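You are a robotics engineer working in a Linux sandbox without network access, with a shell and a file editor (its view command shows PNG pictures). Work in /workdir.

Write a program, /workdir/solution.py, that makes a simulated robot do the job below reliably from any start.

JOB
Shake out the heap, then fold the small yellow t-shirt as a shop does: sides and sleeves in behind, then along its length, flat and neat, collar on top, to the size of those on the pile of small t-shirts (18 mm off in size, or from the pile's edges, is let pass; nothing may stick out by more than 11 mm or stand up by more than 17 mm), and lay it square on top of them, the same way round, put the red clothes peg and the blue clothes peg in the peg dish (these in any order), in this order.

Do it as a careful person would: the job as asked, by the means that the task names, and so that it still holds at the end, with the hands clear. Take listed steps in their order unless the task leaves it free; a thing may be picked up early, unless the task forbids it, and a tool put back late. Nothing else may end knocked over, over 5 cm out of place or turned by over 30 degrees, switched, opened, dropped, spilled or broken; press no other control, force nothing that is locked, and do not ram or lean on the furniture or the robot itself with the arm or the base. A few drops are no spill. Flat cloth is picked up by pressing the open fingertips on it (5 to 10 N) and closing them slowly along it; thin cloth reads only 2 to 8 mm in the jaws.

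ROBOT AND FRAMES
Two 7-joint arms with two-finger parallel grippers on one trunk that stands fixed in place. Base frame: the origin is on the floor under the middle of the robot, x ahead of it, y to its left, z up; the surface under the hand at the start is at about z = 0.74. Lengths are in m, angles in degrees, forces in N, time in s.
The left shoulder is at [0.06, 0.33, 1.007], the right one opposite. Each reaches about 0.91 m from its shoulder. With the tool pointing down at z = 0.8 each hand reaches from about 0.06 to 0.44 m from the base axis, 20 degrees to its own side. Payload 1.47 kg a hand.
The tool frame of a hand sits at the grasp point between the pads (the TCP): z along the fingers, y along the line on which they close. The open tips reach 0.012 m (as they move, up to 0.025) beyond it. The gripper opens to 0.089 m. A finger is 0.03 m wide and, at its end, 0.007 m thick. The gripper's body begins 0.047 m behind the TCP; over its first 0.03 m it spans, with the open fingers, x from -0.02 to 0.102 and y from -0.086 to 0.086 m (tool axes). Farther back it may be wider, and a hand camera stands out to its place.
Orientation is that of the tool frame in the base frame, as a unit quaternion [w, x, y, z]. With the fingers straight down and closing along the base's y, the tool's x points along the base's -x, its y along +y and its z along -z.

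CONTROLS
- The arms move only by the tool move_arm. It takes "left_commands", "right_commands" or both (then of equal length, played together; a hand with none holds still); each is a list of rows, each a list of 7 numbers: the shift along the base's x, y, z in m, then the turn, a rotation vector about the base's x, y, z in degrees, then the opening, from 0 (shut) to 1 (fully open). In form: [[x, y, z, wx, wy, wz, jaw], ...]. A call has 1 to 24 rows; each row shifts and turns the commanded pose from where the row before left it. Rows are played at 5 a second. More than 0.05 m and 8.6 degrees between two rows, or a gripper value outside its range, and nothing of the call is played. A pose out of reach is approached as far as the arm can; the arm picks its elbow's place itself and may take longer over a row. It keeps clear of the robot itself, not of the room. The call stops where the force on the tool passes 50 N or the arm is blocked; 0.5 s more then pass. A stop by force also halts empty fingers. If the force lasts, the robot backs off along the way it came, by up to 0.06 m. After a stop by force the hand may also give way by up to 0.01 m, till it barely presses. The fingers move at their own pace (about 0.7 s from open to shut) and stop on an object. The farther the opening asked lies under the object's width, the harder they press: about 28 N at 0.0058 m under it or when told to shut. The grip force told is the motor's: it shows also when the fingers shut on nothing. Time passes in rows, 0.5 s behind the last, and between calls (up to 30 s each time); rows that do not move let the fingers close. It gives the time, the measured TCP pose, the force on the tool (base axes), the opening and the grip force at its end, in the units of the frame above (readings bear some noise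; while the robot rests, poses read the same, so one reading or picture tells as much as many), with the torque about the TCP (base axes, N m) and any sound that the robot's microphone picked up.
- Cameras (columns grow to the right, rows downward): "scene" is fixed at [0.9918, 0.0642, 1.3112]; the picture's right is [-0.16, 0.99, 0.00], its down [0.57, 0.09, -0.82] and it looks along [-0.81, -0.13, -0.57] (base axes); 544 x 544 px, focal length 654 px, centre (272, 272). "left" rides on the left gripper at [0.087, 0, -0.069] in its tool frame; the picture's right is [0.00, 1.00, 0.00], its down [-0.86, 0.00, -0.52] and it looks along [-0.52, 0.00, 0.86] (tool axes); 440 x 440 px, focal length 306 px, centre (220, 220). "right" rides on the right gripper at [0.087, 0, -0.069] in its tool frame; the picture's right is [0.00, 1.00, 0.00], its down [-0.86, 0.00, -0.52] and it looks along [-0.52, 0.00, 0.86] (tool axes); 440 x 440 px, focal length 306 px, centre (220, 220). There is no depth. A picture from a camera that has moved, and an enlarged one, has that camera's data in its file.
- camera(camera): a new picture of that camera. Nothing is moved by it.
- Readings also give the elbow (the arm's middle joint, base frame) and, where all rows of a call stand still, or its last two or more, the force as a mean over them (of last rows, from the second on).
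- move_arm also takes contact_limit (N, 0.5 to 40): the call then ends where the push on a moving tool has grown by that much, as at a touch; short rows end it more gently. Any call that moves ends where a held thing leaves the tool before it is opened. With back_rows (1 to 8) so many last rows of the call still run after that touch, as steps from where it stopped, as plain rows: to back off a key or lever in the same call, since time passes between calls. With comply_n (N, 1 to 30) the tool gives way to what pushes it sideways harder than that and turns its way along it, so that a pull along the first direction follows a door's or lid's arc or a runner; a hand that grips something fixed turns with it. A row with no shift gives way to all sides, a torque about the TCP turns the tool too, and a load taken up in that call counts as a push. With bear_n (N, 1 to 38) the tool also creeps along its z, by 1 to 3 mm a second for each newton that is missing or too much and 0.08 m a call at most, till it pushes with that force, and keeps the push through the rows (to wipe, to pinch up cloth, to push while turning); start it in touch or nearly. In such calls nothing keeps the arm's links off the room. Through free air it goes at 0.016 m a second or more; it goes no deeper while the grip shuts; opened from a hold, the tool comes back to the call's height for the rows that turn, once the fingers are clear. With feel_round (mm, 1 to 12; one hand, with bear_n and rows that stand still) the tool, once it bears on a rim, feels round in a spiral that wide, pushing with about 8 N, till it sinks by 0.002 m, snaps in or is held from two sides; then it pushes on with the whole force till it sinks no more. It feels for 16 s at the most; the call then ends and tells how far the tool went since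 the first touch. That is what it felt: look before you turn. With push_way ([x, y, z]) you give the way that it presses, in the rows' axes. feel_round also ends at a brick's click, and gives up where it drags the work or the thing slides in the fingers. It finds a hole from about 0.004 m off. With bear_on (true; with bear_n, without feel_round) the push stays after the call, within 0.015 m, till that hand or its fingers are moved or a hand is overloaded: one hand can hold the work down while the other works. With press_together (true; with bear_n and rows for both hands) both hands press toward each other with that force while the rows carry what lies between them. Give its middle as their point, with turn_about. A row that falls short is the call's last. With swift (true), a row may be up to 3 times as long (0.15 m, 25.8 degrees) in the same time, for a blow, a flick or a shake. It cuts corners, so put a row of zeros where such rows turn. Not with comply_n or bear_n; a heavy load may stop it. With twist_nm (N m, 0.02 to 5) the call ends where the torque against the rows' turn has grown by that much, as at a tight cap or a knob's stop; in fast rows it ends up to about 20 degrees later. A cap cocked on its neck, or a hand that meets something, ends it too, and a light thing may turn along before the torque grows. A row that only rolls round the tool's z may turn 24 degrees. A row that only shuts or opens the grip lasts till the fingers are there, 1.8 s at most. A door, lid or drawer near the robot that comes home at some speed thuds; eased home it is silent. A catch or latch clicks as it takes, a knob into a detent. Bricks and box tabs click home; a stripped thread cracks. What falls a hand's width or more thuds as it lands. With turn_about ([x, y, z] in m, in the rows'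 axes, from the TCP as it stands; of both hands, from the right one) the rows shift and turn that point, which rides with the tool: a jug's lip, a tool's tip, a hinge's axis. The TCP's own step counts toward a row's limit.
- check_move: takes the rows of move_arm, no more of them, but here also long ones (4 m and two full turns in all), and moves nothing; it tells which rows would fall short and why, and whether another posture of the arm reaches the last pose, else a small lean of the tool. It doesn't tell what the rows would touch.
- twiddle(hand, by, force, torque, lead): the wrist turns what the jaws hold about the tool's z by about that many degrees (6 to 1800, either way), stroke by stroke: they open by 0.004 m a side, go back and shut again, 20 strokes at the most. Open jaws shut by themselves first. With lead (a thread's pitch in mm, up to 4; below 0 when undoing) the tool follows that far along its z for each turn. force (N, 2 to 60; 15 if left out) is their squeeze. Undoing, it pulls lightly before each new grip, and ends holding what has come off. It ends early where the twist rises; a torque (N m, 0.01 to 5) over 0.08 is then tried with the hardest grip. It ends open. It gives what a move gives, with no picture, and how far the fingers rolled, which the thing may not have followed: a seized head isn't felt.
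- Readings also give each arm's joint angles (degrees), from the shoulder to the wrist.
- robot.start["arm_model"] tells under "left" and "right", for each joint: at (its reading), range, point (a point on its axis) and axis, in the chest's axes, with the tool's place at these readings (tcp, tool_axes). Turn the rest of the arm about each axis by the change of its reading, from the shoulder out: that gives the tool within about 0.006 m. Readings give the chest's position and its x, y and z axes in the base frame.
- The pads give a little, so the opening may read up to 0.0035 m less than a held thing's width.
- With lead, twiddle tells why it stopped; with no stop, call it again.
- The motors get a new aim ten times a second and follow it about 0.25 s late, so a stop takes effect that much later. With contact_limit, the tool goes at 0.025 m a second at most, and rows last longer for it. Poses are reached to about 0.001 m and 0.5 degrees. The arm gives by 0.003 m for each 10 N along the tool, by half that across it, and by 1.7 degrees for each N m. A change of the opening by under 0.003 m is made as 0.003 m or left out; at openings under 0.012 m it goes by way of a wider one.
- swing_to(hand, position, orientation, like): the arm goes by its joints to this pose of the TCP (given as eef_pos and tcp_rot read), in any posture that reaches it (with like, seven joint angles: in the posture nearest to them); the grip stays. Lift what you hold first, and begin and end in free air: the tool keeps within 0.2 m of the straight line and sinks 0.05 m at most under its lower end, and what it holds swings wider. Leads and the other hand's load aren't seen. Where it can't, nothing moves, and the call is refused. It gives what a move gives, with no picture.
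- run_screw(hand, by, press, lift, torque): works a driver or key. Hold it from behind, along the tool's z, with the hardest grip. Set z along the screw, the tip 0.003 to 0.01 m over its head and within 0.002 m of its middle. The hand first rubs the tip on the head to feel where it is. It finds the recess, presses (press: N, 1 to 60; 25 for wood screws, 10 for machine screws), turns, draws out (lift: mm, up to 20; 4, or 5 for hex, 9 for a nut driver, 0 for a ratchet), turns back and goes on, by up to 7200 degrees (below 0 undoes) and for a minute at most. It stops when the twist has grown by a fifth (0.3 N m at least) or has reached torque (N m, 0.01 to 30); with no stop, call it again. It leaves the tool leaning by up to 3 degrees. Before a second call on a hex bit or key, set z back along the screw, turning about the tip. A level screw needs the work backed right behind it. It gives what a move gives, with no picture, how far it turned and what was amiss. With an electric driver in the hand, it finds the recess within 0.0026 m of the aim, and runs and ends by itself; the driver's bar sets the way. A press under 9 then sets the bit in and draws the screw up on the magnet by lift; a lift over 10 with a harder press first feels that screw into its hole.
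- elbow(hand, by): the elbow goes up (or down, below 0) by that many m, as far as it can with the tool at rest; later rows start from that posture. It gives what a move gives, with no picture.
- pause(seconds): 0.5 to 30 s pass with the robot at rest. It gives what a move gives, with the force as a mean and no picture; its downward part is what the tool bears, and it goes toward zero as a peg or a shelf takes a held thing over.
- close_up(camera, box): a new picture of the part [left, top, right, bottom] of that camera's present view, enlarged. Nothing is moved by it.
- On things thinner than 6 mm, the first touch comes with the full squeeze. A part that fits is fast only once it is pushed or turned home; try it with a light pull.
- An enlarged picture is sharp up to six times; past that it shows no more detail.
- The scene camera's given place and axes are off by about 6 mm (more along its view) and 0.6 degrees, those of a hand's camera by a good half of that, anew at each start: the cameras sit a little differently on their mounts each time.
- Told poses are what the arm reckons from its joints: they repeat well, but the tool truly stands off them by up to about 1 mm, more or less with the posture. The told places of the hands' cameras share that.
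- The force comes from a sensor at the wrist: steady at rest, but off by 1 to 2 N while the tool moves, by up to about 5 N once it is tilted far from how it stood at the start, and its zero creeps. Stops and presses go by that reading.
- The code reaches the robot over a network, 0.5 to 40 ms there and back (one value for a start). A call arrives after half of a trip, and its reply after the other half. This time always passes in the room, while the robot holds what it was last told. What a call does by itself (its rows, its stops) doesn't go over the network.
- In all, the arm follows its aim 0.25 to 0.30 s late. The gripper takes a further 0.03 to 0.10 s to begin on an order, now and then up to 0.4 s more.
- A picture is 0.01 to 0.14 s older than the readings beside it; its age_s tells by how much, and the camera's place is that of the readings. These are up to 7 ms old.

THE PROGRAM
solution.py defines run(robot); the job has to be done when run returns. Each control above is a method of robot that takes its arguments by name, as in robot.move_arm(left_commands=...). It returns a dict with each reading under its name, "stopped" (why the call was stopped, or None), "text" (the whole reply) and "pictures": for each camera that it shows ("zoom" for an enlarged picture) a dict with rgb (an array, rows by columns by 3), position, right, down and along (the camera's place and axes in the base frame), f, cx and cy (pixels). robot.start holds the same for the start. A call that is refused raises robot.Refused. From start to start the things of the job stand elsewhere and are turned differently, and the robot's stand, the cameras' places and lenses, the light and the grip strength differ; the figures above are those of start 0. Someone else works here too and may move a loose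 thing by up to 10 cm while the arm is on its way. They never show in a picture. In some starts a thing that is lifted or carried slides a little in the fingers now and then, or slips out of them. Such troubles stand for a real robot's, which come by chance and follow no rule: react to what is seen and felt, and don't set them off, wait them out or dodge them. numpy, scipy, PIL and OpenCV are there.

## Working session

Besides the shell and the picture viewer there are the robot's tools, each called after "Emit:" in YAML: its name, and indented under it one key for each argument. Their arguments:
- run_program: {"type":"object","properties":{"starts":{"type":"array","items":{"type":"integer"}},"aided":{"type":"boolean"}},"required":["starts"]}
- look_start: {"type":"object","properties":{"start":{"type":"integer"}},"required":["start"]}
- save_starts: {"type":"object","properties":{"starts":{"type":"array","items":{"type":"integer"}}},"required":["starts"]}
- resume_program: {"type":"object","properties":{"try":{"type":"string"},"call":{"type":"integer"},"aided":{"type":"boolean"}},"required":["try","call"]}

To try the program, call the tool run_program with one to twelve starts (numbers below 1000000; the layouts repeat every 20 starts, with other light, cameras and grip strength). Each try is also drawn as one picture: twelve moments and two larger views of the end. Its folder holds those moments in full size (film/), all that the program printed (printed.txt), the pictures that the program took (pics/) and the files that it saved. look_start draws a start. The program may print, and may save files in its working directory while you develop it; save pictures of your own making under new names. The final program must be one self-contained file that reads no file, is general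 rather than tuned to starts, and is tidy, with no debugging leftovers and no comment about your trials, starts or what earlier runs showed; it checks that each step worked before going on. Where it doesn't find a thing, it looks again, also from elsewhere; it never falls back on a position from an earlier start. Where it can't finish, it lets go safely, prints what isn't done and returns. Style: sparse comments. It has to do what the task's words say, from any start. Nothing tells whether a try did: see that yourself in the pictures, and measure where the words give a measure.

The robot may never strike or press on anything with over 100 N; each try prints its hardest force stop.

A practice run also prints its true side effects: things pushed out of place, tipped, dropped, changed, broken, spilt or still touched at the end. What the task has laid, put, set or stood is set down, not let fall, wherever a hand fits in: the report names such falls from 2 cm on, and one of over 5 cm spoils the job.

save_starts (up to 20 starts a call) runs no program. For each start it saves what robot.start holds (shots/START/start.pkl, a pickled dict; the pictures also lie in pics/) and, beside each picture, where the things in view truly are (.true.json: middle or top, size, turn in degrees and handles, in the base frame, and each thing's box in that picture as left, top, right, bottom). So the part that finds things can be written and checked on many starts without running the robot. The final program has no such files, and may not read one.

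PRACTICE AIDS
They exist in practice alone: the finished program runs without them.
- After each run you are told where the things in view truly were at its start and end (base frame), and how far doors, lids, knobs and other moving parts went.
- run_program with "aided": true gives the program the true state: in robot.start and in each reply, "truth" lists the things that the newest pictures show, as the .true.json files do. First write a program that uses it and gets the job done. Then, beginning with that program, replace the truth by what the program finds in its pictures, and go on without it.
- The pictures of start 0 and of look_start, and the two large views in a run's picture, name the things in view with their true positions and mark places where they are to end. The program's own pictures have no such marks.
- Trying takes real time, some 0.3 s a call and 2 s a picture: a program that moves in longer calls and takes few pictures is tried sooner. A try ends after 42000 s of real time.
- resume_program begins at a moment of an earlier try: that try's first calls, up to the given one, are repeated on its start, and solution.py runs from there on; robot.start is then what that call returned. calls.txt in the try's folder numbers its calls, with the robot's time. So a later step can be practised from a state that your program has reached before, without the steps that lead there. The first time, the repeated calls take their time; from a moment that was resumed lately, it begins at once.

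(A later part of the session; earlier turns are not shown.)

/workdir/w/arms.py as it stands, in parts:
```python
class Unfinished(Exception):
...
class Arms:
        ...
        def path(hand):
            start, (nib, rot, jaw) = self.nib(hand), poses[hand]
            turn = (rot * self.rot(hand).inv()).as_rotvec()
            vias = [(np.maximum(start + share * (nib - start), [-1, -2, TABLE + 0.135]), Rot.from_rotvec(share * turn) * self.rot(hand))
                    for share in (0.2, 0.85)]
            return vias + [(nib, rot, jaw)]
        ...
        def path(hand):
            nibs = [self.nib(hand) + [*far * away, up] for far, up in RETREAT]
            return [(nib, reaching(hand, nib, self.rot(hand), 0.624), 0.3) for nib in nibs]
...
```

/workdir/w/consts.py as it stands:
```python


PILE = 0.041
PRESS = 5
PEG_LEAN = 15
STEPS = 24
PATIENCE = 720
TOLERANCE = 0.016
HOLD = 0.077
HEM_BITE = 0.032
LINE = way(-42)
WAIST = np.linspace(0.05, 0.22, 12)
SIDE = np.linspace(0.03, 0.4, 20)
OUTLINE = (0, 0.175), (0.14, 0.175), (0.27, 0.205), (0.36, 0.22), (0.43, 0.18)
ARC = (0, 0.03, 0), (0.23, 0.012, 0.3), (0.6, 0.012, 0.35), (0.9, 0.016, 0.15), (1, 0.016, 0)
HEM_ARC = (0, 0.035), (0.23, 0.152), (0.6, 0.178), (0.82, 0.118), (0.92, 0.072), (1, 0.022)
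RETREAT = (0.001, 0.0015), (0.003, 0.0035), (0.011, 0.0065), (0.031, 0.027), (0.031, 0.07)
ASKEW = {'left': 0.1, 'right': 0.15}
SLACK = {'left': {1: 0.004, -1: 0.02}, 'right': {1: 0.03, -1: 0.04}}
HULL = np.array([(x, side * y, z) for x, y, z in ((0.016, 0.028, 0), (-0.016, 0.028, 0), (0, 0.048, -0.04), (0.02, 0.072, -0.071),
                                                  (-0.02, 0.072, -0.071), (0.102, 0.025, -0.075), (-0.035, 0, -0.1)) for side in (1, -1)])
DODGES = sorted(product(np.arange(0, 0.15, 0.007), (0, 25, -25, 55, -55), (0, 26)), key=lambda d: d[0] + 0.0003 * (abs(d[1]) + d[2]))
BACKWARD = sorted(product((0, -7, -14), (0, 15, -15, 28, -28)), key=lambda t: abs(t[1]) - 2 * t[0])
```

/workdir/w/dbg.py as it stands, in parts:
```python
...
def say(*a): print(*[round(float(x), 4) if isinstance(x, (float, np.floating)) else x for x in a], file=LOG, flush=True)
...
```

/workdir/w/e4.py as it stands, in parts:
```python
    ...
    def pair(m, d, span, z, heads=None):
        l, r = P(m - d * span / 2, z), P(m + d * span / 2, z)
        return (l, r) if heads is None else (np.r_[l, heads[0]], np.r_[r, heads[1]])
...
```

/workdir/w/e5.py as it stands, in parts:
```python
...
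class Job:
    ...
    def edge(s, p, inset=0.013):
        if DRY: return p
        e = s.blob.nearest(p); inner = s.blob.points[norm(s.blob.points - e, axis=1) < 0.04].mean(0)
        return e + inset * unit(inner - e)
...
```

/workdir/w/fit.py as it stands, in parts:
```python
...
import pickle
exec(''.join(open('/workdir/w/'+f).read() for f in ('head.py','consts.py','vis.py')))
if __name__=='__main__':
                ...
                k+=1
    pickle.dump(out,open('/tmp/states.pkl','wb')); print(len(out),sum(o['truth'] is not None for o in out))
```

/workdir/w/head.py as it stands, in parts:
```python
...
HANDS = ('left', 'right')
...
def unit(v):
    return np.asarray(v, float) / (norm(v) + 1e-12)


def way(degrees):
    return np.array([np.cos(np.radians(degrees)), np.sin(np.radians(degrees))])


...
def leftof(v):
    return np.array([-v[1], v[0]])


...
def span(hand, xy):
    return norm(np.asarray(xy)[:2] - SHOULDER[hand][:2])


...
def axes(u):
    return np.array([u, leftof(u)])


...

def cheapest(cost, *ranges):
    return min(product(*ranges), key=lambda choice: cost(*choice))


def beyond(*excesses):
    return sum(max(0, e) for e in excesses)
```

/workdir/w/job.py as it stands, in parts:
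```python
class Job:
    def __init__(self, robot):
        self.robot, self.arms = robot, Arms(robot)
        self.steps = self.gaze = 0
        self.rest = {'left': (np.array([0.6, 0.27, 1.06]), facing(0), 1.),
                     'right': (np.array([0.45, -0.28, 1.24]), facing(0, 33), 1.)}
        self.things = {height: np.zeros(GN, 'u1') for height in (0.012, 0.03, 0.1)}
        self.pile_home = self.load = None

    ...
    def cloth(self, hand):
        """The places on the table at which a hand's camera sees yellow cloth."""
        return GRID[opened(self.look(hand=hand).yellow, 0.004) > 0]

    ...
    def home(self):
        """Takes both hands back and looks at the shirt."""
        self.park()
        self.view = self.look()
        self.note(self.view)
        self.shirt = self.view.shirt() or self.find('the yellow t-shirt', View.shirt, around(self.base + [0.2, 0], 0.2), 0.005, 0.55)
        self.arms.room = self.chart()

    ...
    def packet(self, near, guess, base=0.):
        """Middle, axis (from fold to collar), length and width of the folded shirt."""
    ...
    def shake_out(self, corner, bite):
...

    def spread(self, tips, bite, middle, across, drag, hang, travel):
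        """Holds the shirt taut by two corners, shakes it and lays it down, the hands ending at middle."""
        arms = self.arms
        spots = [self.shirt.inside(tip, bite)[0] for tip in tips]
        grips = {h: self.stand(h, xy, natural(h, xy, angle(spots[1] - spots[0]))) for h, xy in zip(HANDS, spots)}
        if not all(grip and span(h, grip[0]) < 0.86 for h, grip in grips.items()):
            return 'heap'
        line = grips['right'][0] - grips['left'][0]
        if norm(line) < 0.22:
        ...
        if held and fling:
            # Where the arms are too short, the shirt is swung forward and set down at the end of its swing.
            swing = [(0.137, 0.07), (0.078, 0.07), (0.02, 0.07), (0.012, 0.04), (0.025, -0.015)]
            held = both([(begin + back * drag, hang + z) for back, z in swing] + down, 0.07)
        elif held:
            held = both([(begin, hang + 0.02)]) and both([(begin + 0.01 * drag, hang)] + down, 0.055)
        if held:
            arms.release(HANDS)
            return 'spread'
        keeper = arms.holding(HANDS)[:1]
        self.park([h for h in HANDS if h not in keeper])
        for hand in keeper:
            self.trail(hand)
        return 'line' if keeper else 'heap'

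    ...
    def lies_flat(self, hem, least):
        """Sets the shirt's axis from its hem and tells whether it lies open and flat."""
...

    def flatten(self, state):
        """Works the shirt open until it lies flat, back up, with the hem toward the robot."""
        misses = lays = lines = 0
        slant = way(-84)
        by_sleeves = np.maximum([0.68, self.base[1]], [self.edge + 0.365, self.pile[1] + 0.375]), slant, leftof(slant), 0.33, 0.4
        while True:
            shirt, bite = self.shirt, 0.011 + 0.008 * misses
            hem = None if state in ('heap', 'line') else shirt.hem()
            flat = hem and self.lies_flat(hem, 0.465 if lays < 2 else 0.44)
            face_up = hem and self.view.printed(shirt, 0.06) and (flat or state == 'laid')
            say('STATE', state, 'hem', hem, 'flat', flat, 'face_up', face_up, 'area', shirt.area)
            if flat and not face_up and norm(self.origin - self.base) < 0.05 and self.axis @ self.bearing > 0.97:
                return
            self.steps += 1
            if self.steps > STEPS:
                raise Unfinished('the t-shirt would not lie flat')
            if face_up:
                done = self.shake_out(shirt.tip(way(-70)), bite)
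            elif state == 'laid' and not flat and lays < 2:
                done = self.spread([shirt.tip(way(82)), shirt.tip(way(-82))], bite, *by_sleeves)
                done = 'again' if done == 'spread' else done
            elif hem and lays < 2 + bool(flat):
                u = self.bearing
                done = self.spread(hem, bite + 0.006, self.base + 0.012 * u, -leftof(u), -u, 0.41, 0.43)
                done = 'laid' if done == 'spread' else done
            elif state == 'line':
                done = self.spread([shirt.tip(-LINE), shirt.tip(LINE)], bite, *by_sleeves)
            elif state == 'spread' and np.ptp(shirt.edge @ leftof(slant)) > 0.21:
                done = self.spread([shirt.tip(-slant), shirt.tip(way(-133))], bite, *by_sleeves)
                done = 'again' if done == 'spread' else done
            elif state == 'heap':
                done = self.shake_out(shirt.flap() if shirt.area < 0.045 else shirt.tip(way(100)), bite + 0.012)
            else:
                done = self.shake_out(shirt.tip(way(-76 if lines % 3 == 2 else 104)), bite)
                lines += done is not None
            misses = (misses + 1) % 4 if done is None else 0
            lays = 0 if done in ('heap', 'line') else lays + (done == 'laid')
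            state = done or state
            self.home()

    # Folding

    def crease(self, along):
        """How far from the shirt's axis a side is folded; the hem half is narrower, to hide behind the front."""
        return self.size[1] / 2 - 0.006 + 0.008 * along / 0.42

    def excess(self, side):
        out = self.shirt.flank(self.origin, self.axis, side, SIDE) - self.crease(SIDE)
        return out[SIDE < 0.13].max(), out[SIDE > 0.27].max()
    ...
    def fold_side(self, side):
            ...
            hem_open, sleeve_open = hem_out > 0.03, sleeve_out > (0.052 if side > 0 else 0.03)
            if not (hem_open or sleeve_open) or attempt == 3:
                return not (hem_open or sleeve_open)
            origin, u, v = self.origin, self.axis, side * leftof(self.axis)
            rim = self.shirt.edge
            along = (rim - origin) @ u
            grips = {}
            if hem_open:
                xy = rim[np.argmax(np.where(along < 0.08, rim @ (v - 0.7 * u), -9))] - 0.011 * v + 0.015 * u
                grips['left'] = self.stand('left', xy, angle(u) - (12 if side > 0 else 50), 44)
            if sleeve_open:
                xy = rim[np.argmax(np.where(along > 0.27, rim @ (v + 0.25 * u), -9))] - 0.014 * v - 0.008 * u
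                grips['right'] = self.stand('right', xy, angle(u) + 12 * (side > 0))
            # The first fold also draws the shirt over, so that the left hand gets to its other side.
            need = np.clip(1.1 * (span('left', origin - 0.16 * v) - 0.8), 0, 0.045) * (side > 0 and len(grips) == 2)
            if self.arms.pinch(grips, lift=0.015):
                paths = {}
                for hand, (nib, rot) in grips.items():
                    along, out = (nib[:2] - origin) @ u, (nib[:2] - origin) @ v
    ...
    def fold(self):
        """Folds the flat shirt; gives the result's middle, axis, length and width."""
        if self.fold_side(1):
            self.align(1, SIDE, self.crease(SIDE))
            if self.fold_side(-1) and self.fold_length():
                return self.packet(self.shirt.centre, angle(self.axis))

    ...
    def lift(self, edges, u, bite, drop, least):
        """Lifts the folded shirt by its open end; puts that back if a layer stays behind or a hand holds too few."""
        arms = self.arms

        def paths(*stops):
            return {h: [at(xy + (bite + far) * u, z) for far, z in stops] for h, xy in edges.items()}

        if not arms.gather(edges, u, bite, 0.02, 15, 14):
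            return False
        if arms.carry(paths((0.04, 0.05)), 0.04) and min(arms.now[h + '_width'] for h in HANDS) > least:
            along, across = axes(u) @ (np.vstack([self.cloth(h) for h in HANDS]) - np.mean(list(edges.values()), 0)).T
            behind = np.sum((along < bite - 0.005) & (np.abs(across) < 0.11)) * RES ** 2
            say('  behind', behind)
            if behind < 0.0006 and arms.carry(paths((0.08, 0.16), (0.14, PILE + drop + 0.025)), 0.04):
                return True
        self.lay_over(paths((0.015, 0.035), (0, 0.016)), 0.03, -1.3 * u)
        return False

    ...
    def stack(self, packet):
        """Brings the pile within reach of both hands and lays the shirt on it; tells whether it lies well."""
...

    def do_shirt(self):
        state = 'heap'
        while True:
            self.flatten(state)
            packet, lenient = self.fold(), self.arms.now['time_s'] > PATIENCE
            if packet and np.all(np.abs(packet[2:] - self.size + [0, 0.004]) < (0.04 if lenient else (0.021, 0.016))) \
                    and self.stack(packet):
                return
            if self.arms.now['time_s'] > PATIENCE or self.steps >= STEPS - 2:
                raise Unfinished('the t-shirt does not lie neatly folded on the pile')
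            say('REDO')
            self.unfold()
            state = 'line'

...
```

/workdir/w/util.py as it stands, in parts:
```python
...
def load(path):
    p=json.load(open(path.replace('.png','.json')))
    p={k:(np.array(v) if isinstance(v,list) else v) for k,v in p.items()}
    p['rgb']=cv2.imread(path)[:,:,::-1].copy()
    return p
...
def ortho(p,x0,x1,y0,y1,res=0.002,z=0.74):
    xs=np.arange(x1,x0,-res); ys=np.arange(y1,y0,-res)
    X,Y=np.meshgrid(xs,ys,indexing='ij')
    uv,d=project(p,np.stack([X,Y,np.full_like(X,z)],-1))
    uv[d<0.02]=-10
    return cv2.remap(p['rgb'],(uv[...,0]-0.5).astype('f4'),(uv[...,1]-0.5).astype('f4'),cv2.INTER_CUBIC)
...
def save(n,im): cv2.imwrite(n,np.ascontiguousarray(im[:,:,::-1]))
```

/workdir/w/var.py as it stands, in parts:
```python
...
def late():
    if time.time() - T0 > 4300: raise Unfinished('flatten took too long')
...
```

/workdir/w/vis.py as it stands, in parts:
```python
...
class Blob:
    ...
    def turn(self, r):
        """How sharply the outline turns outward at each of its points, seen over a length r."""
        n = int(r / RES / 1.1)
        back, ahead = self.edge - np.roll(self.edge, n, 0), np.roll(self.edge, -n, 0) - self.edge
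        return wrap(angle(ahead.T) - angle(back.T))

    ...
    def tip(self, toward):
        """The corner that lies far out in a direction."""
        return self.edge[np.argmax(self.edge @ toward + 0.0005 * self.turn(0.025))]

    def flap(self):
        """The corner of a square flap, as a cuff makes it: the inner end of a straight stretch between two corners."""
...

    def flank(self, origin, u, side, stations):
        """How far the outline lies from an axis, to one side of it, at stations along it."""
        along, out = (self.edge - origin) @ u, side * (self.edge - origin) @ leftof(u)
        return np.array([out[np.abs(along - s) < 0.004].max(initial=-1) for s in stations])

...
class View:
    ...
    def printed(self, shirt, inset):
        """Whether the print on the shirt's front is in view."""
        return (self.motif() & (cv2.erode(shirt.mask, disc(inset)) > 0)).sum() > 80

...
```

View /workdir/w/a.png

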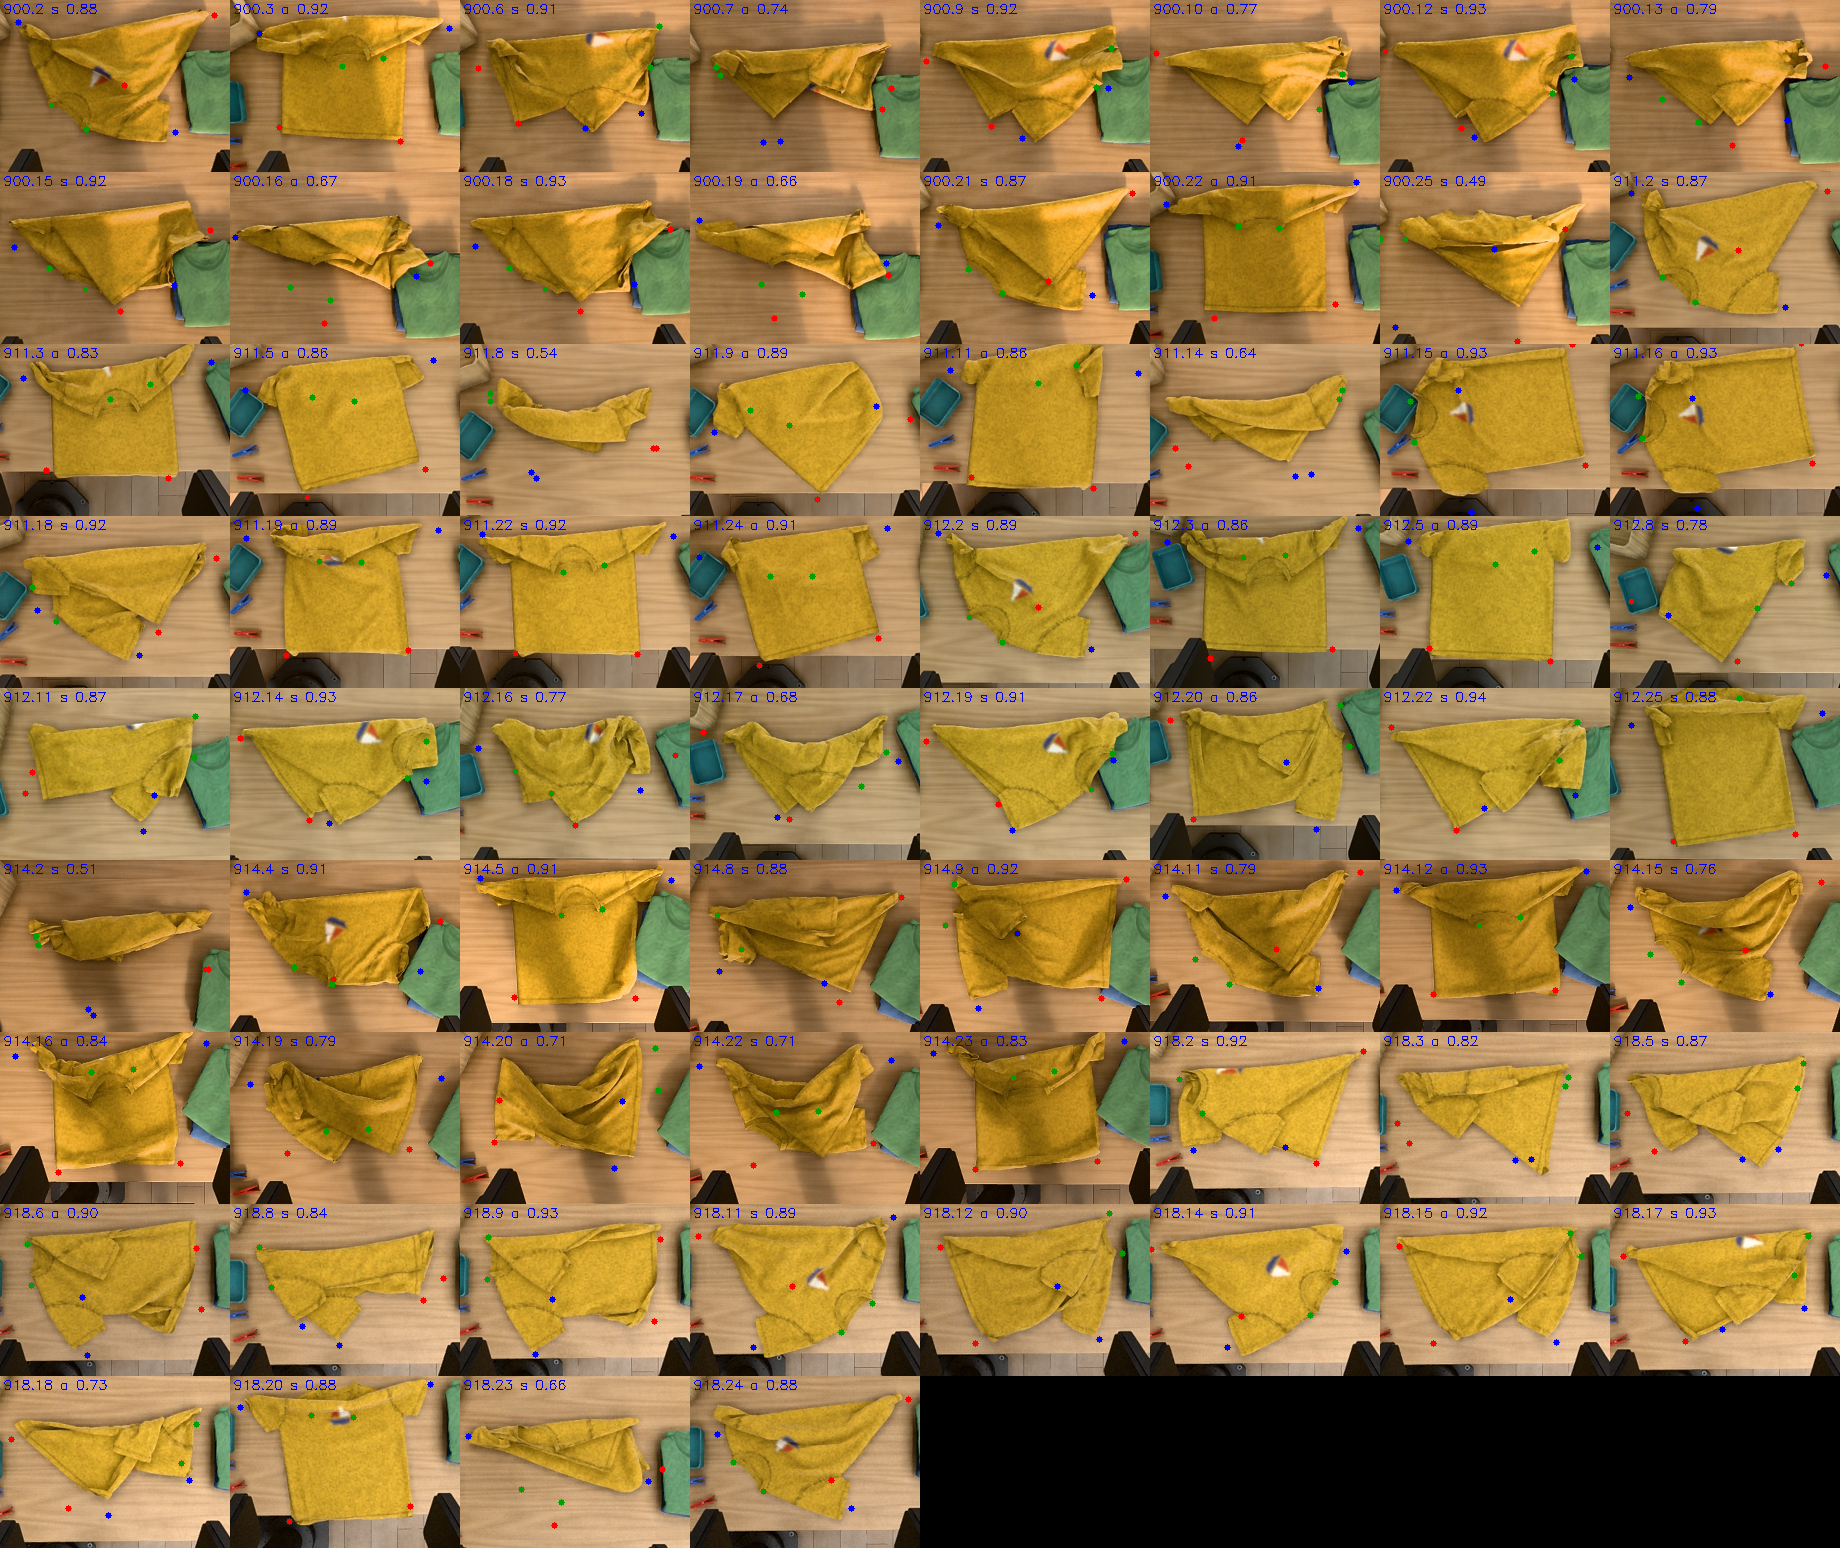

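```bash
cd /workdir; cat > w/sil.py <<'E'
SC=float(os.environ.get('SC',0.97))
HALF = SC*np.array([(0, 0.175), (0.29, 0.175), (0.27, 0.205), (0.34, 0.275), (0.44, 0.175), (0.48, 0.06)])
PATTERN = np.vstack([HALF, HALF[::-1] * [1, -1]])
SEAM = np.vstack([np.linspace(p, q, int(norm(q - p) / 0.02) + 1, endpoint=False) for p, q in zip(PATTERN, np.roll(PATTERN, -1, 0))])


def free_corners(self):
    """Fits the shirt's pattern, doubled along the far edge; gives the hem corners and the cuffs that lie free."""
    frame = max((axes(way(a)) for a in range(-100, -67, 2)), key=lambda f: np.sum(self.edge @ f[1] > (self.edge @ f[1]).max() - 0.015))
    spots = self.edge @ frame.T
    top = spots[:, 1].max() - 0.004
    ends = np.percentile(spots[spots[:, 1] > top - 0.03, 0], [0, 100])
    middle = np.array([ends.mean(), top])

    def doubled(outline):
        canvas = cv2.fillPoly(np.zeros((120, 100), 'u1'), [np.int32((outline / 0.01 + [50, 59.5]) * 16)], 1, shift=4)
        return canvas[:60] | canvas[:59:-1]

    def match(outline):
        model = doubled(outline)
        return (model & seen).sum() / (model | seen).sum()

    def free(*places):
        for along, out in best[list(places)]:
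            xy = (middle + [along, -abs(out)]) @ frame
            corner = self.edge[np.argmax(self.turn(0.025) - 1500 * norm(self.edge - xy, axis=1))]
            if norm(corner - xy) < 0.06 and cv2.pointPolygonTest(best.astype('f4'), (along, -out), True) < 0.012:
                yield corner
    seen = doubled(spots - middle)
    best = max(((PATTERN - (p + q) / 2) @ axes(unit(q - p)).T for p, q in product(SEAM[SEAM[:, 1] > 0], SEAM)
                if -0.05 < norm(q - p) - np.ptp(ends) < 0.07), key=match, default=PATTERN)
    return match(best), [sorted(free(*places), key=lambda xy: -xy[1]) for places in ((0, 11), (3, 8))]
E
cat > w/silt.py <<'E'
import sys,time,os; sys.path.insert(0,'/workdir/w')
from rv import *
import pickle
exec(''.join(open('/workdir/w/'+f).read() for f in ('head.py','consts.py','vis.py','sil.py')))
S=pickle.load(open('/tmp/states.pkl','rb'))
sel=[s for s in S if eval(sys.argv[1])]; size=int(sys.argv[2]); n=int(sys.argv[3]); tiles=[]; M=[]
for s in sel:
    b=Blob(s['contour']); t=time.time(); m,(H,C)=free_corners(b); t=time.time()-t; M.append(m)
    if not size or m<0.8: continue
    W=0.66; box=(b.centre[0]-0.26,b.centre[0]-0.26+0.48,b.centre[1]-W/2,b.centre[1]+W/2); res=W/size
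    im=ortho(load(s['file']),*box,res,0.745)[:int(size*0.7),:size].copy()
    uv=lambda q:(int((box[3]-q[1])/res),int((box[1]-q[0])/res))
    for q in H: cv2.circle(im,uv(q),3,(255,0,0),-1)
    for q in C: cv2.circle(im,uv(q),3,(0,0,255),-1)
    if s['state']=='spread':
        for q in (b.tip(-way(-84)),b.tip(way(-133))): cv2.circle(im,uv(q),6,(0,255,0),1)
    cv2.putText(im,f"{s['name']} {s['state'][0]} {m:.2f}",(3,13),0,0.45,(0,0,255),1); tiles.append(im)
print(len(tiles),t,np.percentile(M,[25,50,75]))
if size:
    tiles+=[tiles[0]*0]*(-len(tiles)%n)
    save('/workdir/w/a.png',np.vstack([np.hstack(tiles[i:i+n]) for i in range(0,len(tiles),n)]))
E
for s in 1 0.97 0.94 0.91; do SC=$s python3 w/silt.py "not s['hem']" 0 8; done; rm -f w/a.png; SC=0.96 python3 w/silt.py "not s['hem']" 205 9
```

```text
0 0.03538179397583008 [0.75896262 0.8698941  0.9135274 ]
0 0.028278589248657227 [0.77250804 0.87860262 0.90515807]
0 0.02453470230102539 [0.78101178 0.85787923 0.88730385]
0 0.02244877815246582 [0.76266137 0.80947867 0.85908319]
78 0.025828838348388672 [0.77539062 0.87248787 0.8997687 ]
```

View /workdir/w/a.png

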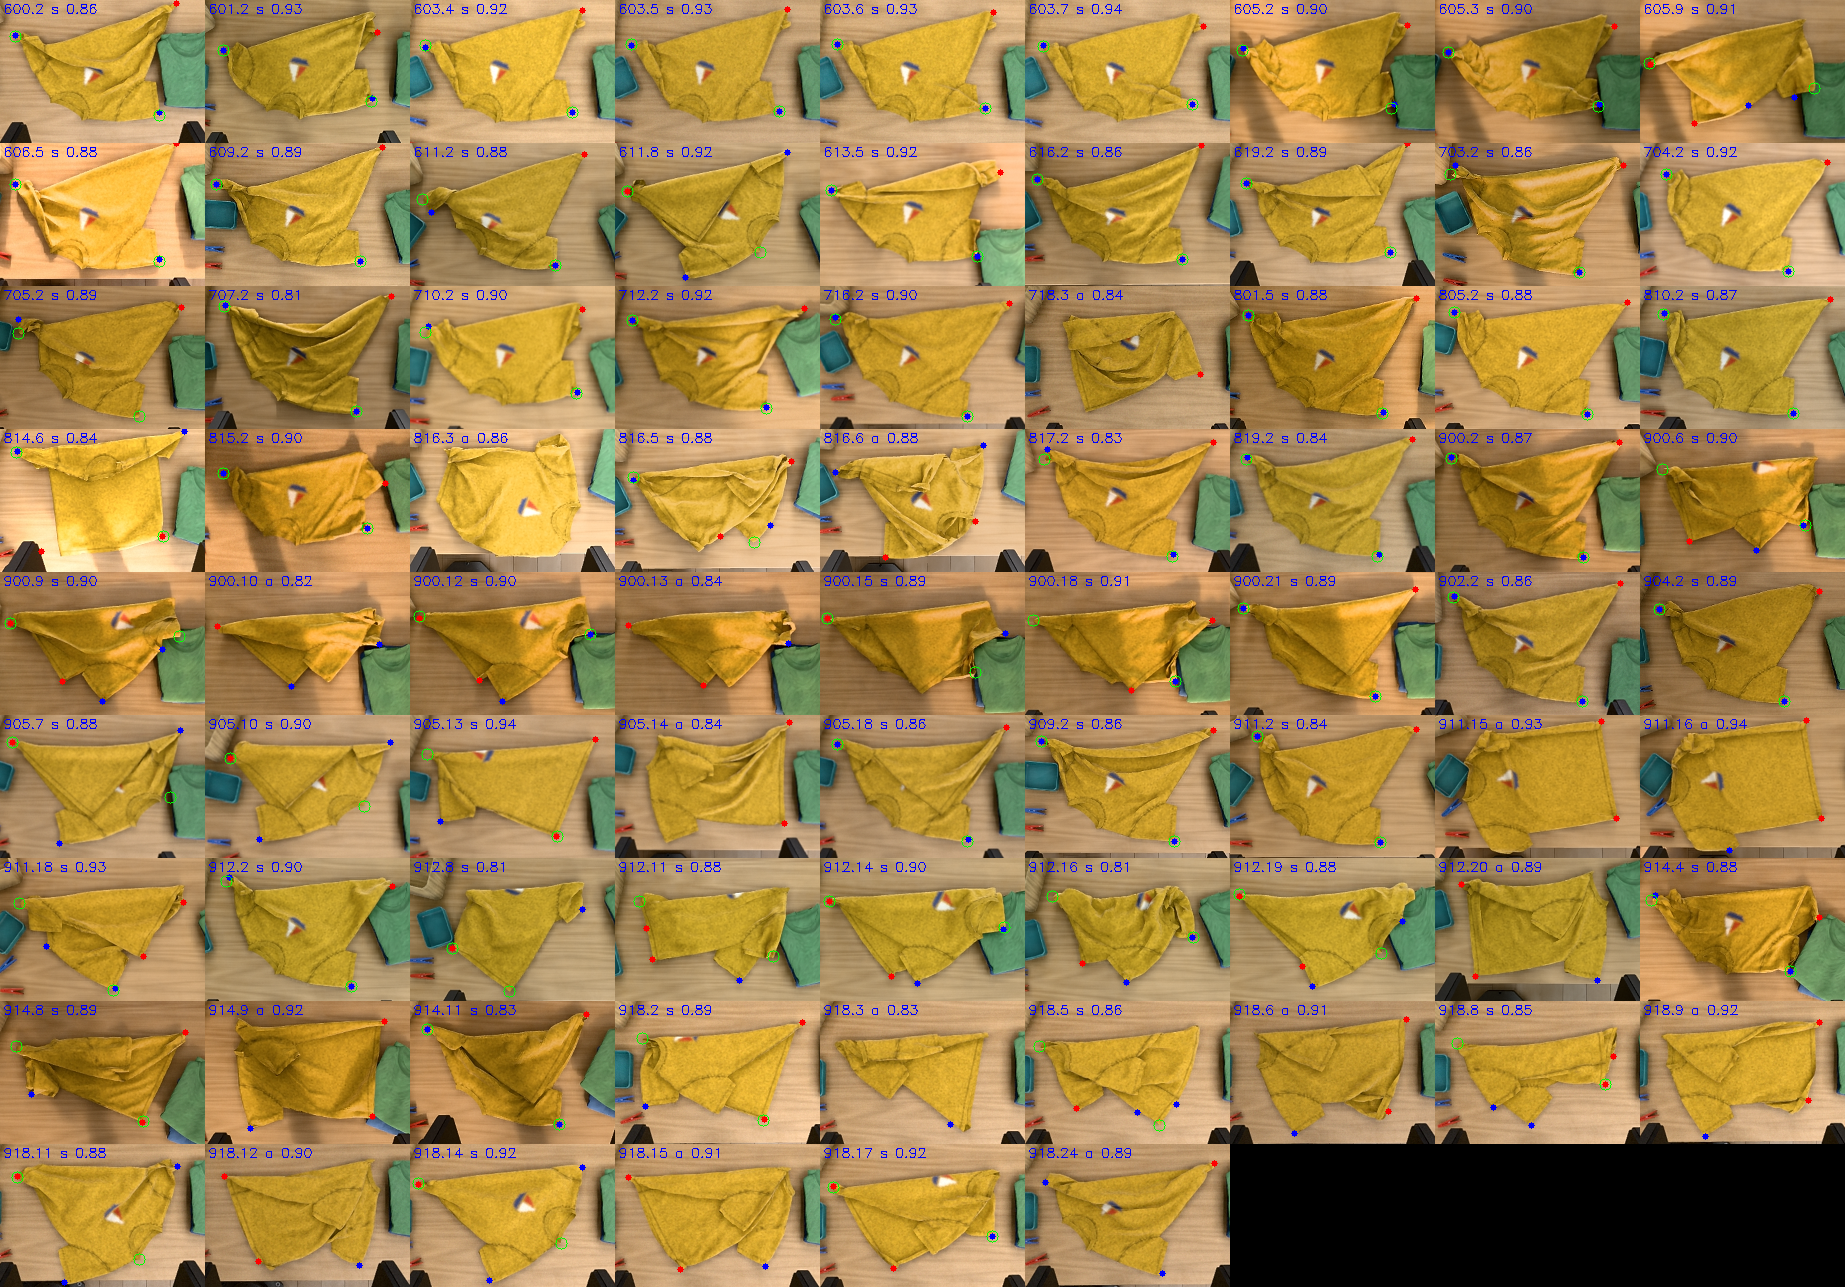

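```bash
cd /workdir; nproc; cat w/dbg.py | head -60; grep -m3 '^#' runs/031_start918/log.txt | cut -c1-200; python3 - <<'E'
import re,glob
for d in sorted(glob.glob('/workdir/runs/031_start*')):
    L=open(d+'/log.txt').read().split('\n'); o=[]; last=None
    for l in L:
        m=re.match(r'#(\d+) \[(.*?)\]',l)
        if m: last=m[2]
        if l.startswith(('STATE','REDO','SETTLED','berth')): o.append(l.split()[1 if l.startswith('STATE') else 0][:3]+'@'+str(last))
    print(d[-3:],len(o),o[::max(1,len(o)//7)],last)
E
```

```text
2
import sys, time, traceback, signal
np.set_printoptions(precision=3, suppress=True, linewidth=250)
LOG = open('log.txt', 'w'); T0 = time.time(); TRUTH = {}
def say(*a): print(*[round(float(x), 4) if isinstance(x, (float, np.floating)) else x for x in a], file=LOG, flush=True)
def _dog(*a): raise SystemExit('watchdog')
try: signal.signal(signal.SIGVTALRM, _dog); signal.setitimer(signal.ITIMER_VIRTUAL, 600, 5)
except Exception as e: say('no watchdog', e)
class Spy:
    def __init__(s, robot): s.robot = robot; s.start = robot.start; s.Refused = robot.Refused; s.n = 0; s.note(robot.start); s.old = None
    def note(s, r):
        for t in r.get('truth') or []:
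            if 'centre' in t:
                if 'yellow' not in t['name'] and (t['name'] not in TRUTH or norm(np.subtract(t['centre'], TRUTH[t['name']]['centre'])) > 0.003): say('   thing', t['name'], t['centre'], t.get('yaw'), t.get('tilt'))
                TRUTH[t['name']] = t
    def __getattr__(s, name):
        def call(**k):
            if time.time() - T0 > LIMIT and name == 'camera' and not getattr(s, 'late', 0): s.late = 1; raise Unfinished('real time')
            try: r = getattr(s.robot, name)(**k); s.n += 1
            except s.robot.Refused as e: say('     > REFUSED', name, e); raise
            f = sys._getframe(1); names = []
            while f and f.f_code.co_name != 'run': names.append(f.f_code.co_name); f = f.f_back
            tag = '.'.join(n for n in names[::-1] if n not in ('play', 'move', 'flatten', 'fold'))
            if name == 'camera':
                say(f'#{s.n} look', k['camera'], tag)
                for t in r.get('truth') or []:
                    if 'yellow' in t['name']: say('   truth', {k: v for k, v in t.items() if k not in ('name', 'box')})
                s.note(r); return r
            if name in ('check_move', 'close_up'): return r
            hs = [h for h in HANDS if h + '_commands' in k or k.get('hand') == h]
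            say(f"#{s.n} [{r['time_s']:.1f}s/{time.time()-T0:.0f}] {tag or 'run'}", *[f"{h[0]}:{np.array(r[h+'_eef_pos'])} F{np.array(r[h+'_force'])} {('T'+str(np.array(r[h+'_ft_torque']))+' ') if 'gather' in tag else ''}w{r[h+'_width']} J{np.round(r[h+'_joint angles']).astype(int)}" for h in hs])
            for l in r['text'].split('\n'):
                key = l.split(':')[0]
                if l and not (key.startswith(('left_', 'right_', 'chest', 'time_s', 'truth', 'stops so far', 'hardest')) or 'allow a turn' in key): say('     >', l[:260])
            return r
        return call
LIMIT = 14500
#1 [3.6s/11] survey.swing l:[0.6   0.27  1.084] F[-0.3  0.1  0.1] w0.0887 J[ 18  14 -14  81   3  86   4]
#2 [7.3s/23] survey.swing r:[ 0.437 -0.28   1.26 ] F[-0.3 -0.6 -0.1] w0.0887 J[ 12 -37   0 114  -7  71  12]
#3 [8.5s/31] survey.find.peek.travel r:[ 0.433 -0.27   1.2  ] F[-0.1 -0.3  0.2] w0.0887 J[ 12 -40   1 125  -6  64  14]
900 27 ['hea@20.6s/77', 'aga@98.9s/2317', 'lin@235.7s/6714', 'lin@314.1s/8515', 'lin@395.8s/10141', 'lin@471.8s/11888', 'lin@546.9s/13195', 'lin@624.3s/15279', 'lai@703.4s/17034'] 810.6s/18385
901 6 ['hea@19.5s/73', 'lin@41.9s/888', 'spr@67.8s/1578', 'lai@91.5s/2071', 'ber@159.7s/3930', 'SET@247.9s/6660'] 336.5s/7140
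902 7 ['hea@22.2s/95', 'lin@43.4s/816', 'spr@72.7s/1498', 'aga@101.0s/2292', 'lai@125.5s/3261', 'ber@185.0s/4869', 'SET@283.3s/7803'] 400.9s/8350
904 7 ['hea@21.4s/85', 'lin@44.2s/939', 'spr@71.5s/1750', 'aga@90.9s/2470', 'lai@114.7s/3364', 'ber@180.4s/5165', 'SET@266.4s/7251'] 352.7s/7747
905 25 ['hea@22.0s/90', 'lai@97.4s/2205', 'lin@176.0s/4601', 'lin@250.9s/7266', 'lin@334.7s/9126', 'lin@413.9s/10710', 'spr@471.1s/11770', 'hea@522.5s/12732', 'lai@597.8s/14392'] 652.4s/14617
909 7 ['hea@22.4s/89', 'lin@44.2s/810', 'spr@73.0s/1535', 'aga@103.1s/2302', 'lai@130.6s/3243', 'ber@204.3s/5219', 'SET@297.3s/7561'] 396.8s/8012
911 29 ['hea@20.4s/82', 'lai@119.4s/3500', 'lin@233.6s/6850', 'aga@336.4s/9305', 'spr@444.4s/11395', 'spr@535.9s/13014', 'spr@646.3s/15561', 'lin@741.2s/17703'] 826.9s/18114
912 28 ['hea@22.1s/88', 'lai@125.2s/3715', 'RED@355.9s/9525', 'lin@463.0s/11428', 'spr@544.5s/12887', 'lin@645.2s/15646', 'spr@752.4s/17758'] 884.4s/19382
914 31 ['hea@19.4s/77', 'spr@121.6s/3346', 'lin@248.7s/7261', 'spr@357.0s/9505', 'spr@459.3s/11744', 'SET@696.0s/16478', 'aga@808.9s/18274', 'lai@897.0s/19847'] 1275.6s/23282
916 9 ['hea@21.6s/88', 'lin@44.2s/872', 'spr@71.3s/1560', 'aga@101.6s/2423', 'lai@122.6s/3224', 'aga@145.7s/3849', 'lai@169.6s/4363', 'ber@237.5s/6734', 'SET@322.7s/8270'] 440.3s/8860
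917 8 ['hea@20.2s/80', 'lin@41.5s/829', 'spr@66.2s/1624', 'lai@89.8s/2144', 'aga@115.7s/3296', 'lai@137.5s/3801', 'ber@194.1s/5399', 'SET@307.5s/8153'] 397.0s/8607
918 25 ['hea@21.1s/84', 'aga@97.3s/2237', 'aga@173.8s/4327', 'aga@256.6s/6661', 'aga@332.9s/8171', 'aga@411.8s/9459', 'aga@494.8s/11069', 'lai@569.7s/12360', 'aga@648.5s/14065'] 707.6s/14307
```

```bash
cd /workdir/w; for f in head consts vis arms job; do cp $f.py ${f}_v8.py; done; python3 - <<'E'
def rep(f,a,b):
    s=open(f).read(); assert s.count(a)==1,(f,a,s.count(a)); open(f,'w').write(s.replace(a,b))
rep('head.py','''def cheapest(''','''def apart(pair):
    return norm(pair[0] - pair[1]) if len(pair) == 2 else 0


def cheapest(''')
rep('consts.py','''STEPS = 24
PATIENCE = 720
TOLERANCE = 0.016
''','''PATIENCE = 480
TOLERANCE = 0.017
''')
rep('consts.py','''ARC = (0, 0.03, 0)''','''PATTERN = np.array([(along, side * out) for side in (1, -1) for along, out in (
    (0, 0.172), (0.285, 0.172), (0.265, 0.2), (0.333, 0.27), (0.431, 0.172), (0.47, 0.059))[::side]])
SEAM = np.vstack([np.linspace(p, q, int(norm(q - p) / 0.02) + 1, endpoint=False) for p, q in zip(PATTERN, np.roll(PATTERN, -1, 0))])
ARC = (0, 0.03, 0)''')
rep('vis.py','''    def flank(self,''','''    def free_corners(self):
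        """Fits the shirt's pattern, doubled along the far edge; gives the hem corners and the cuffs that lie free."""
        frame = max((axes(way(a)) for a in range(-100, -67, 2)), key=lambda f: np.sum(self.edge @ f[1] > (self.edge @ f[1]).max() - 0.015))
        spots = self.edge @ frame.T
        top = spots[:, 1].max() - 0.004
        ends = np.percentile(spots[spots[:, 1] > top - 0.03, 0], [0, 100])
        middle = np.array([ends.mean(), top])

        def doubled(outline):
            canvas = cv2.fillPoly(np.zeros((120, 100), 'u1'), [np.int32((outline / 0.01 + [50, 59.5]) * 16)], 1, shift=4)
            return canvas[:60] | canvas[:59:-1]

        def match(outline):
            model = doubled(outline)
            return (model & seen).sum() / (model | seen).sum()

        def free(pair):
            for along, out in pair:
                xy = (middle + [along, -abs(out)]) @ frame
                corner = self.edge[np.argmax(self.turn(0.025) - 1500 * norm(self.edge - xy, axis=1))]
                if norm(corner - xy) < 0.06 and cv2.pointPolygonTest(best.astype('f4'), (along, -out), True) < 0.012:
                    yield corner

        seen = doubled(spots - middle)
        best = max(((PATTERN - (p + q) / 2) @ axes(unit(q - p)).T for p, q in product(SEAM[SEAM[:, 1] > 0], SEAM)
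                    if -0.05 < norm(q - p) - np.ptp(ends) < 0.07), key=match, default=PATTERN)
        if match(best) < 0.865:
            return [], []
        return [sorted(free(best[[i, -1 - i]]), key=lambda xy: -xy[1]) for i in (0, 3)]

    def flank(self,''')
s=open('job.py').read()
a=s.index('    def flatten(self, state):'); b=s.index('    # Folding')
s=s[:a]+'''    def flatten(self, state):
        """Works the shirt open until it lies flat, back up, with the hem toward the robot."""
        misses = lays = lines = 0
        slant, u = way(-84), self.bearing
        by_cuffs = np.maximum([0.68, self.base[1]], [self.edge + 0.365, self.pile[1] + 0.375]), slant, leftof(slant), 0.33, 0.4
        by_hem = self.base + 0.012 * u, -leftof(u), -u, 0.41, 0.43
        while True:
            shirt, bite = self.shirt, 0.011 + 0.008 * misses
            hem = None if state in ('heap', 'line') else shirt.hem()
            flat = hem and self.lies_flat(hem, 0.45 if lays < 2 else 0.425)
            face_up = hem and self.view.printed(shirt, 0.06) and (flat or state == 'laid')
            say('STATE', state, 'hem', hem, 'flat', flat, 'face_up', face_up, 'area', shirt.area)
            if flat and not face_up and norm(self.origin - self.base) < 0.05 and self.axis @ u > 0.97:
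                return
            if self.arms.now['time_s'] > PATIENCE:
                raise Unfinished('the t-shirt would not lie flat')
            ends, cuffs = ([], []) if hem or state in ('line', 'laid') else shirt.free_corners()
            say('  free', ends, cuffs)
            if state == 'spread' and np.ptp(shirt.edge @ leftof(slant)) > 0.21 \\
                    and (apart([cuffs[0], shirt.tip(-slant)]) < 0.06 if cuffs else len(ends) < 2):
                cuffs = [shirt.tip(-slant), *(cuffs[1:] or [shirt.tip(way(-133))])]
            if face_up:
                done = self.shake_out(shirt.tip(way(-70)), bite)
            elif state == 'laid' and not flat and lays < 2:
                done = self.spread([shirt.tip(way(82)), shirt.tip(way(-82))], bite, 'again', *by_cuffs)
            elif hem and lays < 2 + bool(flat):
                done = self.spread(hem, bite + 0.006, 'laid', *by_hem)
            elif hem or state == 'laid':
                done = self.shake_out(shirt.tip(way(70)), bite)
            elif state == 'line':
                done = self.spread([shirt.tip(-LINE), shirt.tip(LINE)], bite, 'spread', *by_cuffs)
            elif state == 'spread' and apart(cuffs) > 0.3:
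                done = self.spread(cuffs, bite, 'again', *by_cuffs)
            elif state != 'heap' and lays < 2 and apart(ends) > 0.27 and span('left', ends[0]) < 0.75:
                done = self.spread(ends, bite + 0.006, 'laid', *by_hem)
            elif cuffs:
                done = self.shake_out(cuffs[0], bite)
            elif state == 'heap':
                done = self.shake_out(shirt.flap() if shirt.area < 0.045 else shirt.tip(way(80)), bite + 0.012)
            else:
                done = self.shake_out(shirt.tip(way(-76 if lines % 2 else 104)), bite)
                lines += done is not None
            misses = (misses + 1) % 4 if done is None else 0
            lays = 0 if done in ('heap', 'line') else lays + (done == 'laid')
            state = done or state
            self.home()

'''+s[b:]
open('job.py','w').write(s)
rep('job.py','def spread(self, tips, bite, middle,','def spread(self, tips, bite, outcome, middle,')
rep('job.py',"            return 'spread'\n","            return outcome\n")
rep('job.py','self.steps = self.gaze = 0','self.gaze = 0')
rep('job.py','- 0.006 + 0.008 * along','- 0.004 + 0.008 * along')
rep('job.py','''                xy = rim[np.argmax(np.where(along < 0.08, rim @ (v - 0.7 * u), -9))] - 0.011 * v + 0.015 * u
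''','''                xy = rim[np.argmax(np.where(along < 0.08, rim @ (v - 0.7 * u), -9))] - 0.011 * v
                xy = xy + (0.015 + 0.008 * attempt + beyond((origin - xy) @ u)) * u
''')
rep('job.py','''np.vstack([self.cloth(h) for h in HANDS])''','''self.cloth('left')''')
rep('job.py','''            packet, lenient = self.fold(), self.arms.now['time_s'] > PATIENCE
            if packet and np.all(np.abs(packet[2:] - self.size + [0, 0.004]) < (0.04 if lenient else (0.021, 0.016))) \\
                    and self.stack(packet):
                return
            if self.arms.now['time_s'] > PATIENCE or self.steps >= STEPS - 2:
''','''            packet = self.fold()
            slack = 0.04 if self.late() else (0.022, 0.018)
            if packet and np.all(np.abs(packet[2:] - self.size + [0, 0.003]) < slack) and self.stack(packet):
                return
            if self.late():
''')
rep('job.py','''    def do_shirt(self):''','''    def late(self):
        """Whether too little time is left to begin the fold anew."""
        return self.arms.now['time_s'] > PATIENCE - 130

    def do_shirt(self):''')
E
grep -n "behind\|REFUSED" ../runs/031_start9*/log.txt | cut -c1-330 | head -40; grep -n "REFUSED" -B6 -A8 ../runs/031_start900/log.txt | cut -c1-260 | head -60; cat bh.py
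```

```text
../runs/031_start900/log.txt:122:     > REFUSED swing_to it found no way there; nothing moved
../runs/031_start901/log.txt:164:  behind 0.0
../runs/031_start902/log.txt:180:  behind 0.0
../runs/031_start904/log.txt:184:  behind 0.0
../runs/031_start909/log.txt:196:  behind 0.0001
../runs/031_start912/log.txt:223:  behind 0.0022
../runs/031_start912/log.txt:238:  behind 0.002
../runs/031_start912/log.txt:253:  behind 0.0022
../runs/031_start914/log.txt:476:  behind 0.0
../runs/031_start914/log.txt:808:  behind 0.0004
../runs/031_start916/log.txt:234:  behind 0.0
../runs/031_start917/log.txt:215:  behind 0.0
116-#84 [148.8s/3841] do_shirt.fold_side.lay_over.carry l:[ 0.386 -0.269  0.774] F[ 1.6 -0.8  4.2] w0.0044 J[  80   48  -28   91 -110   -5  135] r:[ 0.765 -0.249  0.78 ] F[-0.1  0.3  0.3] w0.004 J[ 3 57  5 64 -6 54  5]
117-#85 [151.2s/3897] do_shirt.fold_side.lay_over.release l:[ 0.382 -0.237  0.841] F[0.9 0.  0. ] w0.0264 J[  93   42  -46   99 -107  -15  135] r:[ 0.762 -0.218  0.848] F[ 0.   0.2 -0.3] w0.0268 J[ 6 52  6 61 -6 62  7]
118-#86 [154.1s/3905] do_shirt.fold_side.home.park.travel l:[0.549 0.185 1.033] F[0.7 0.2 0.1] w0.0888 J[  35   49  -56   48 -140  -95  175] r:[ 0.423 -0.26   1.262] F[-0.7  0.5 -0.1] w0.0884 J[  3 -38   7 114  -1  72  10]
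119-     > left hand out of reach, approached as far as the arm can: row 6 (row 6: joint 6, 7 at its end (1 is at the shoulder); short by 0.03 m and 4.0 degrees)
120-#87 [154.9s/3907] do_shirt.fold_side.home.park.travel l:[0.549 0.186 1.034] F[0.6 0.3 0.3] w0.0888 J[  35   49  -56   47 -140  -95  175]
121-     > left hand out of reach, approached as far as the arm can: row 1 (row 1: joint 6, 7 at its end (1 is at the shoulder); short by 0.005 m and 1.0 degrees)
122:     > REFUSED swing_to it found no way there; nothing moved
123-#88 look right do_shirt.fold_side.home.look
124-side -1 [ 0.358 -0.235] 4.0348 excess -0.0097 -0.0016
125-strip [ 0.357 -0.228] 3.0364 0.4898 [0.179 0.187 0.191 0.195 0.197 0.199 0.203 0.205 0.207 0.209 0.209 0.207 0.209 0.207 0.207 0.207 0.211 0.213 0.215 0.217]
126-#89 [157.4s/3916] do_shirt.fold_length.gather.travel l:[ 0.361 -0.149  0.834] F[ 0.1  0.  -0.1] T[0.   0.02 0.01] w0.0408 J[  69   60  -33   52 -147  -71  135] r:[ 0.373 -0.305  0.835] F[ 0.1  0.3 -0.2] T[-0.03  0.02  0.  ] w0.0413 J[-19 -18  24 158  16  4
127-#90 [158.7s/3941] do_shirt.fold_length.gather l:[ 0.362 -0.148  0.769] F[ 0.4 -0.1  1.2] T[0.02 0.04 0.02] w0.0408 J[  69   65  -32   55 -145  -65  132] r:[ 0.374 -0.305  0.769] F[-0.3  0.4  0.8] T[-0.03 -0.04  0.01] w0.0413 J[-21  -3  26 160  12  23  81]
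128-  seat [0.004 0.003]
129-#91 [161.2s/4026] do_shirt.fold_length.gather l:[ 0.373 -0.15   0.768] F[-2.3 -0.1 10.8] T[-0.01  0.06  0.01] w0.0092 J[  74   63  -36   60 -148  -58  134] r:[ 0.387 -0.304  0.767] F[-2.8 -0.2 10.6] T[ 0.02 -0.03  0.  ] w0.0088 J[-19  -3  26 164  16  12  7
130-#92 [163.3s/4126] do_shirt.fold_length.gather l:[ 0.375 -0.148  0.784] F[0.4 0.3 0. ] T[-0.07  0.05  0.  ] w0.0044 J[  74   62  -37   59 -148  -60  134] r:[ 0.386 -0.304  0.787] F[-0.2  0.5 -0.2] T[-0.05 -0.04 -0.01] w0.004 J[-18  -8  25 164  19  18  76]
import sys; sys.path.insert(0,'/workdir/w')
from rv import *
exec(''.join(open('/workdir/w/'+f).read() for f in ('head.py','consts.py','vis.py')))
tiles=[]
for d in sorted(glob.glob('/workdir/runs/027_start*')+glob.glob('/workdir/runs/031_start*')):
    L=open(d+'/log.txt').read().split('\n'); ls={l[1]:l for l in looks(d)}
    for i,l in enumerate(L):
        if re.match(r'#\d+ look left .*lift',l) or (re.match(r'#\d+ look left',l) and 'lift' in L[i-1]):
            n=int(l.split()[0][1:]); P=lambda k:np.array([[float(x) for x in g.split()] for g in re.findall(r'[lr]:\[(.*?)\]',k)])
            now=P(next(k for k in L[i::-1] if ' l:[' in k)); g=P(next(k for k in L[i::-1] if 'lift.gather l:[' in k))
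            u=leftof(unit(now[1,:2]-now[0,:2])); r=[]
            for m in (n,n+1):
                c=GRID[opened(View(load(ls[m][0])).yellow,0.004)>0]; al,ac=axes(u)@(c-now[:,:2].mean(0)).T
                r.append([int(np.sum((al<-t)&(np.abs(ac)<0.11))*4/100) for t in (0.035,0.045,0.055,0.065,0.075)])
            print(d[-12:],n,'moved',round(float((now-g).mean(0)[:2]@u),3),'z',now[0,2],r)
```

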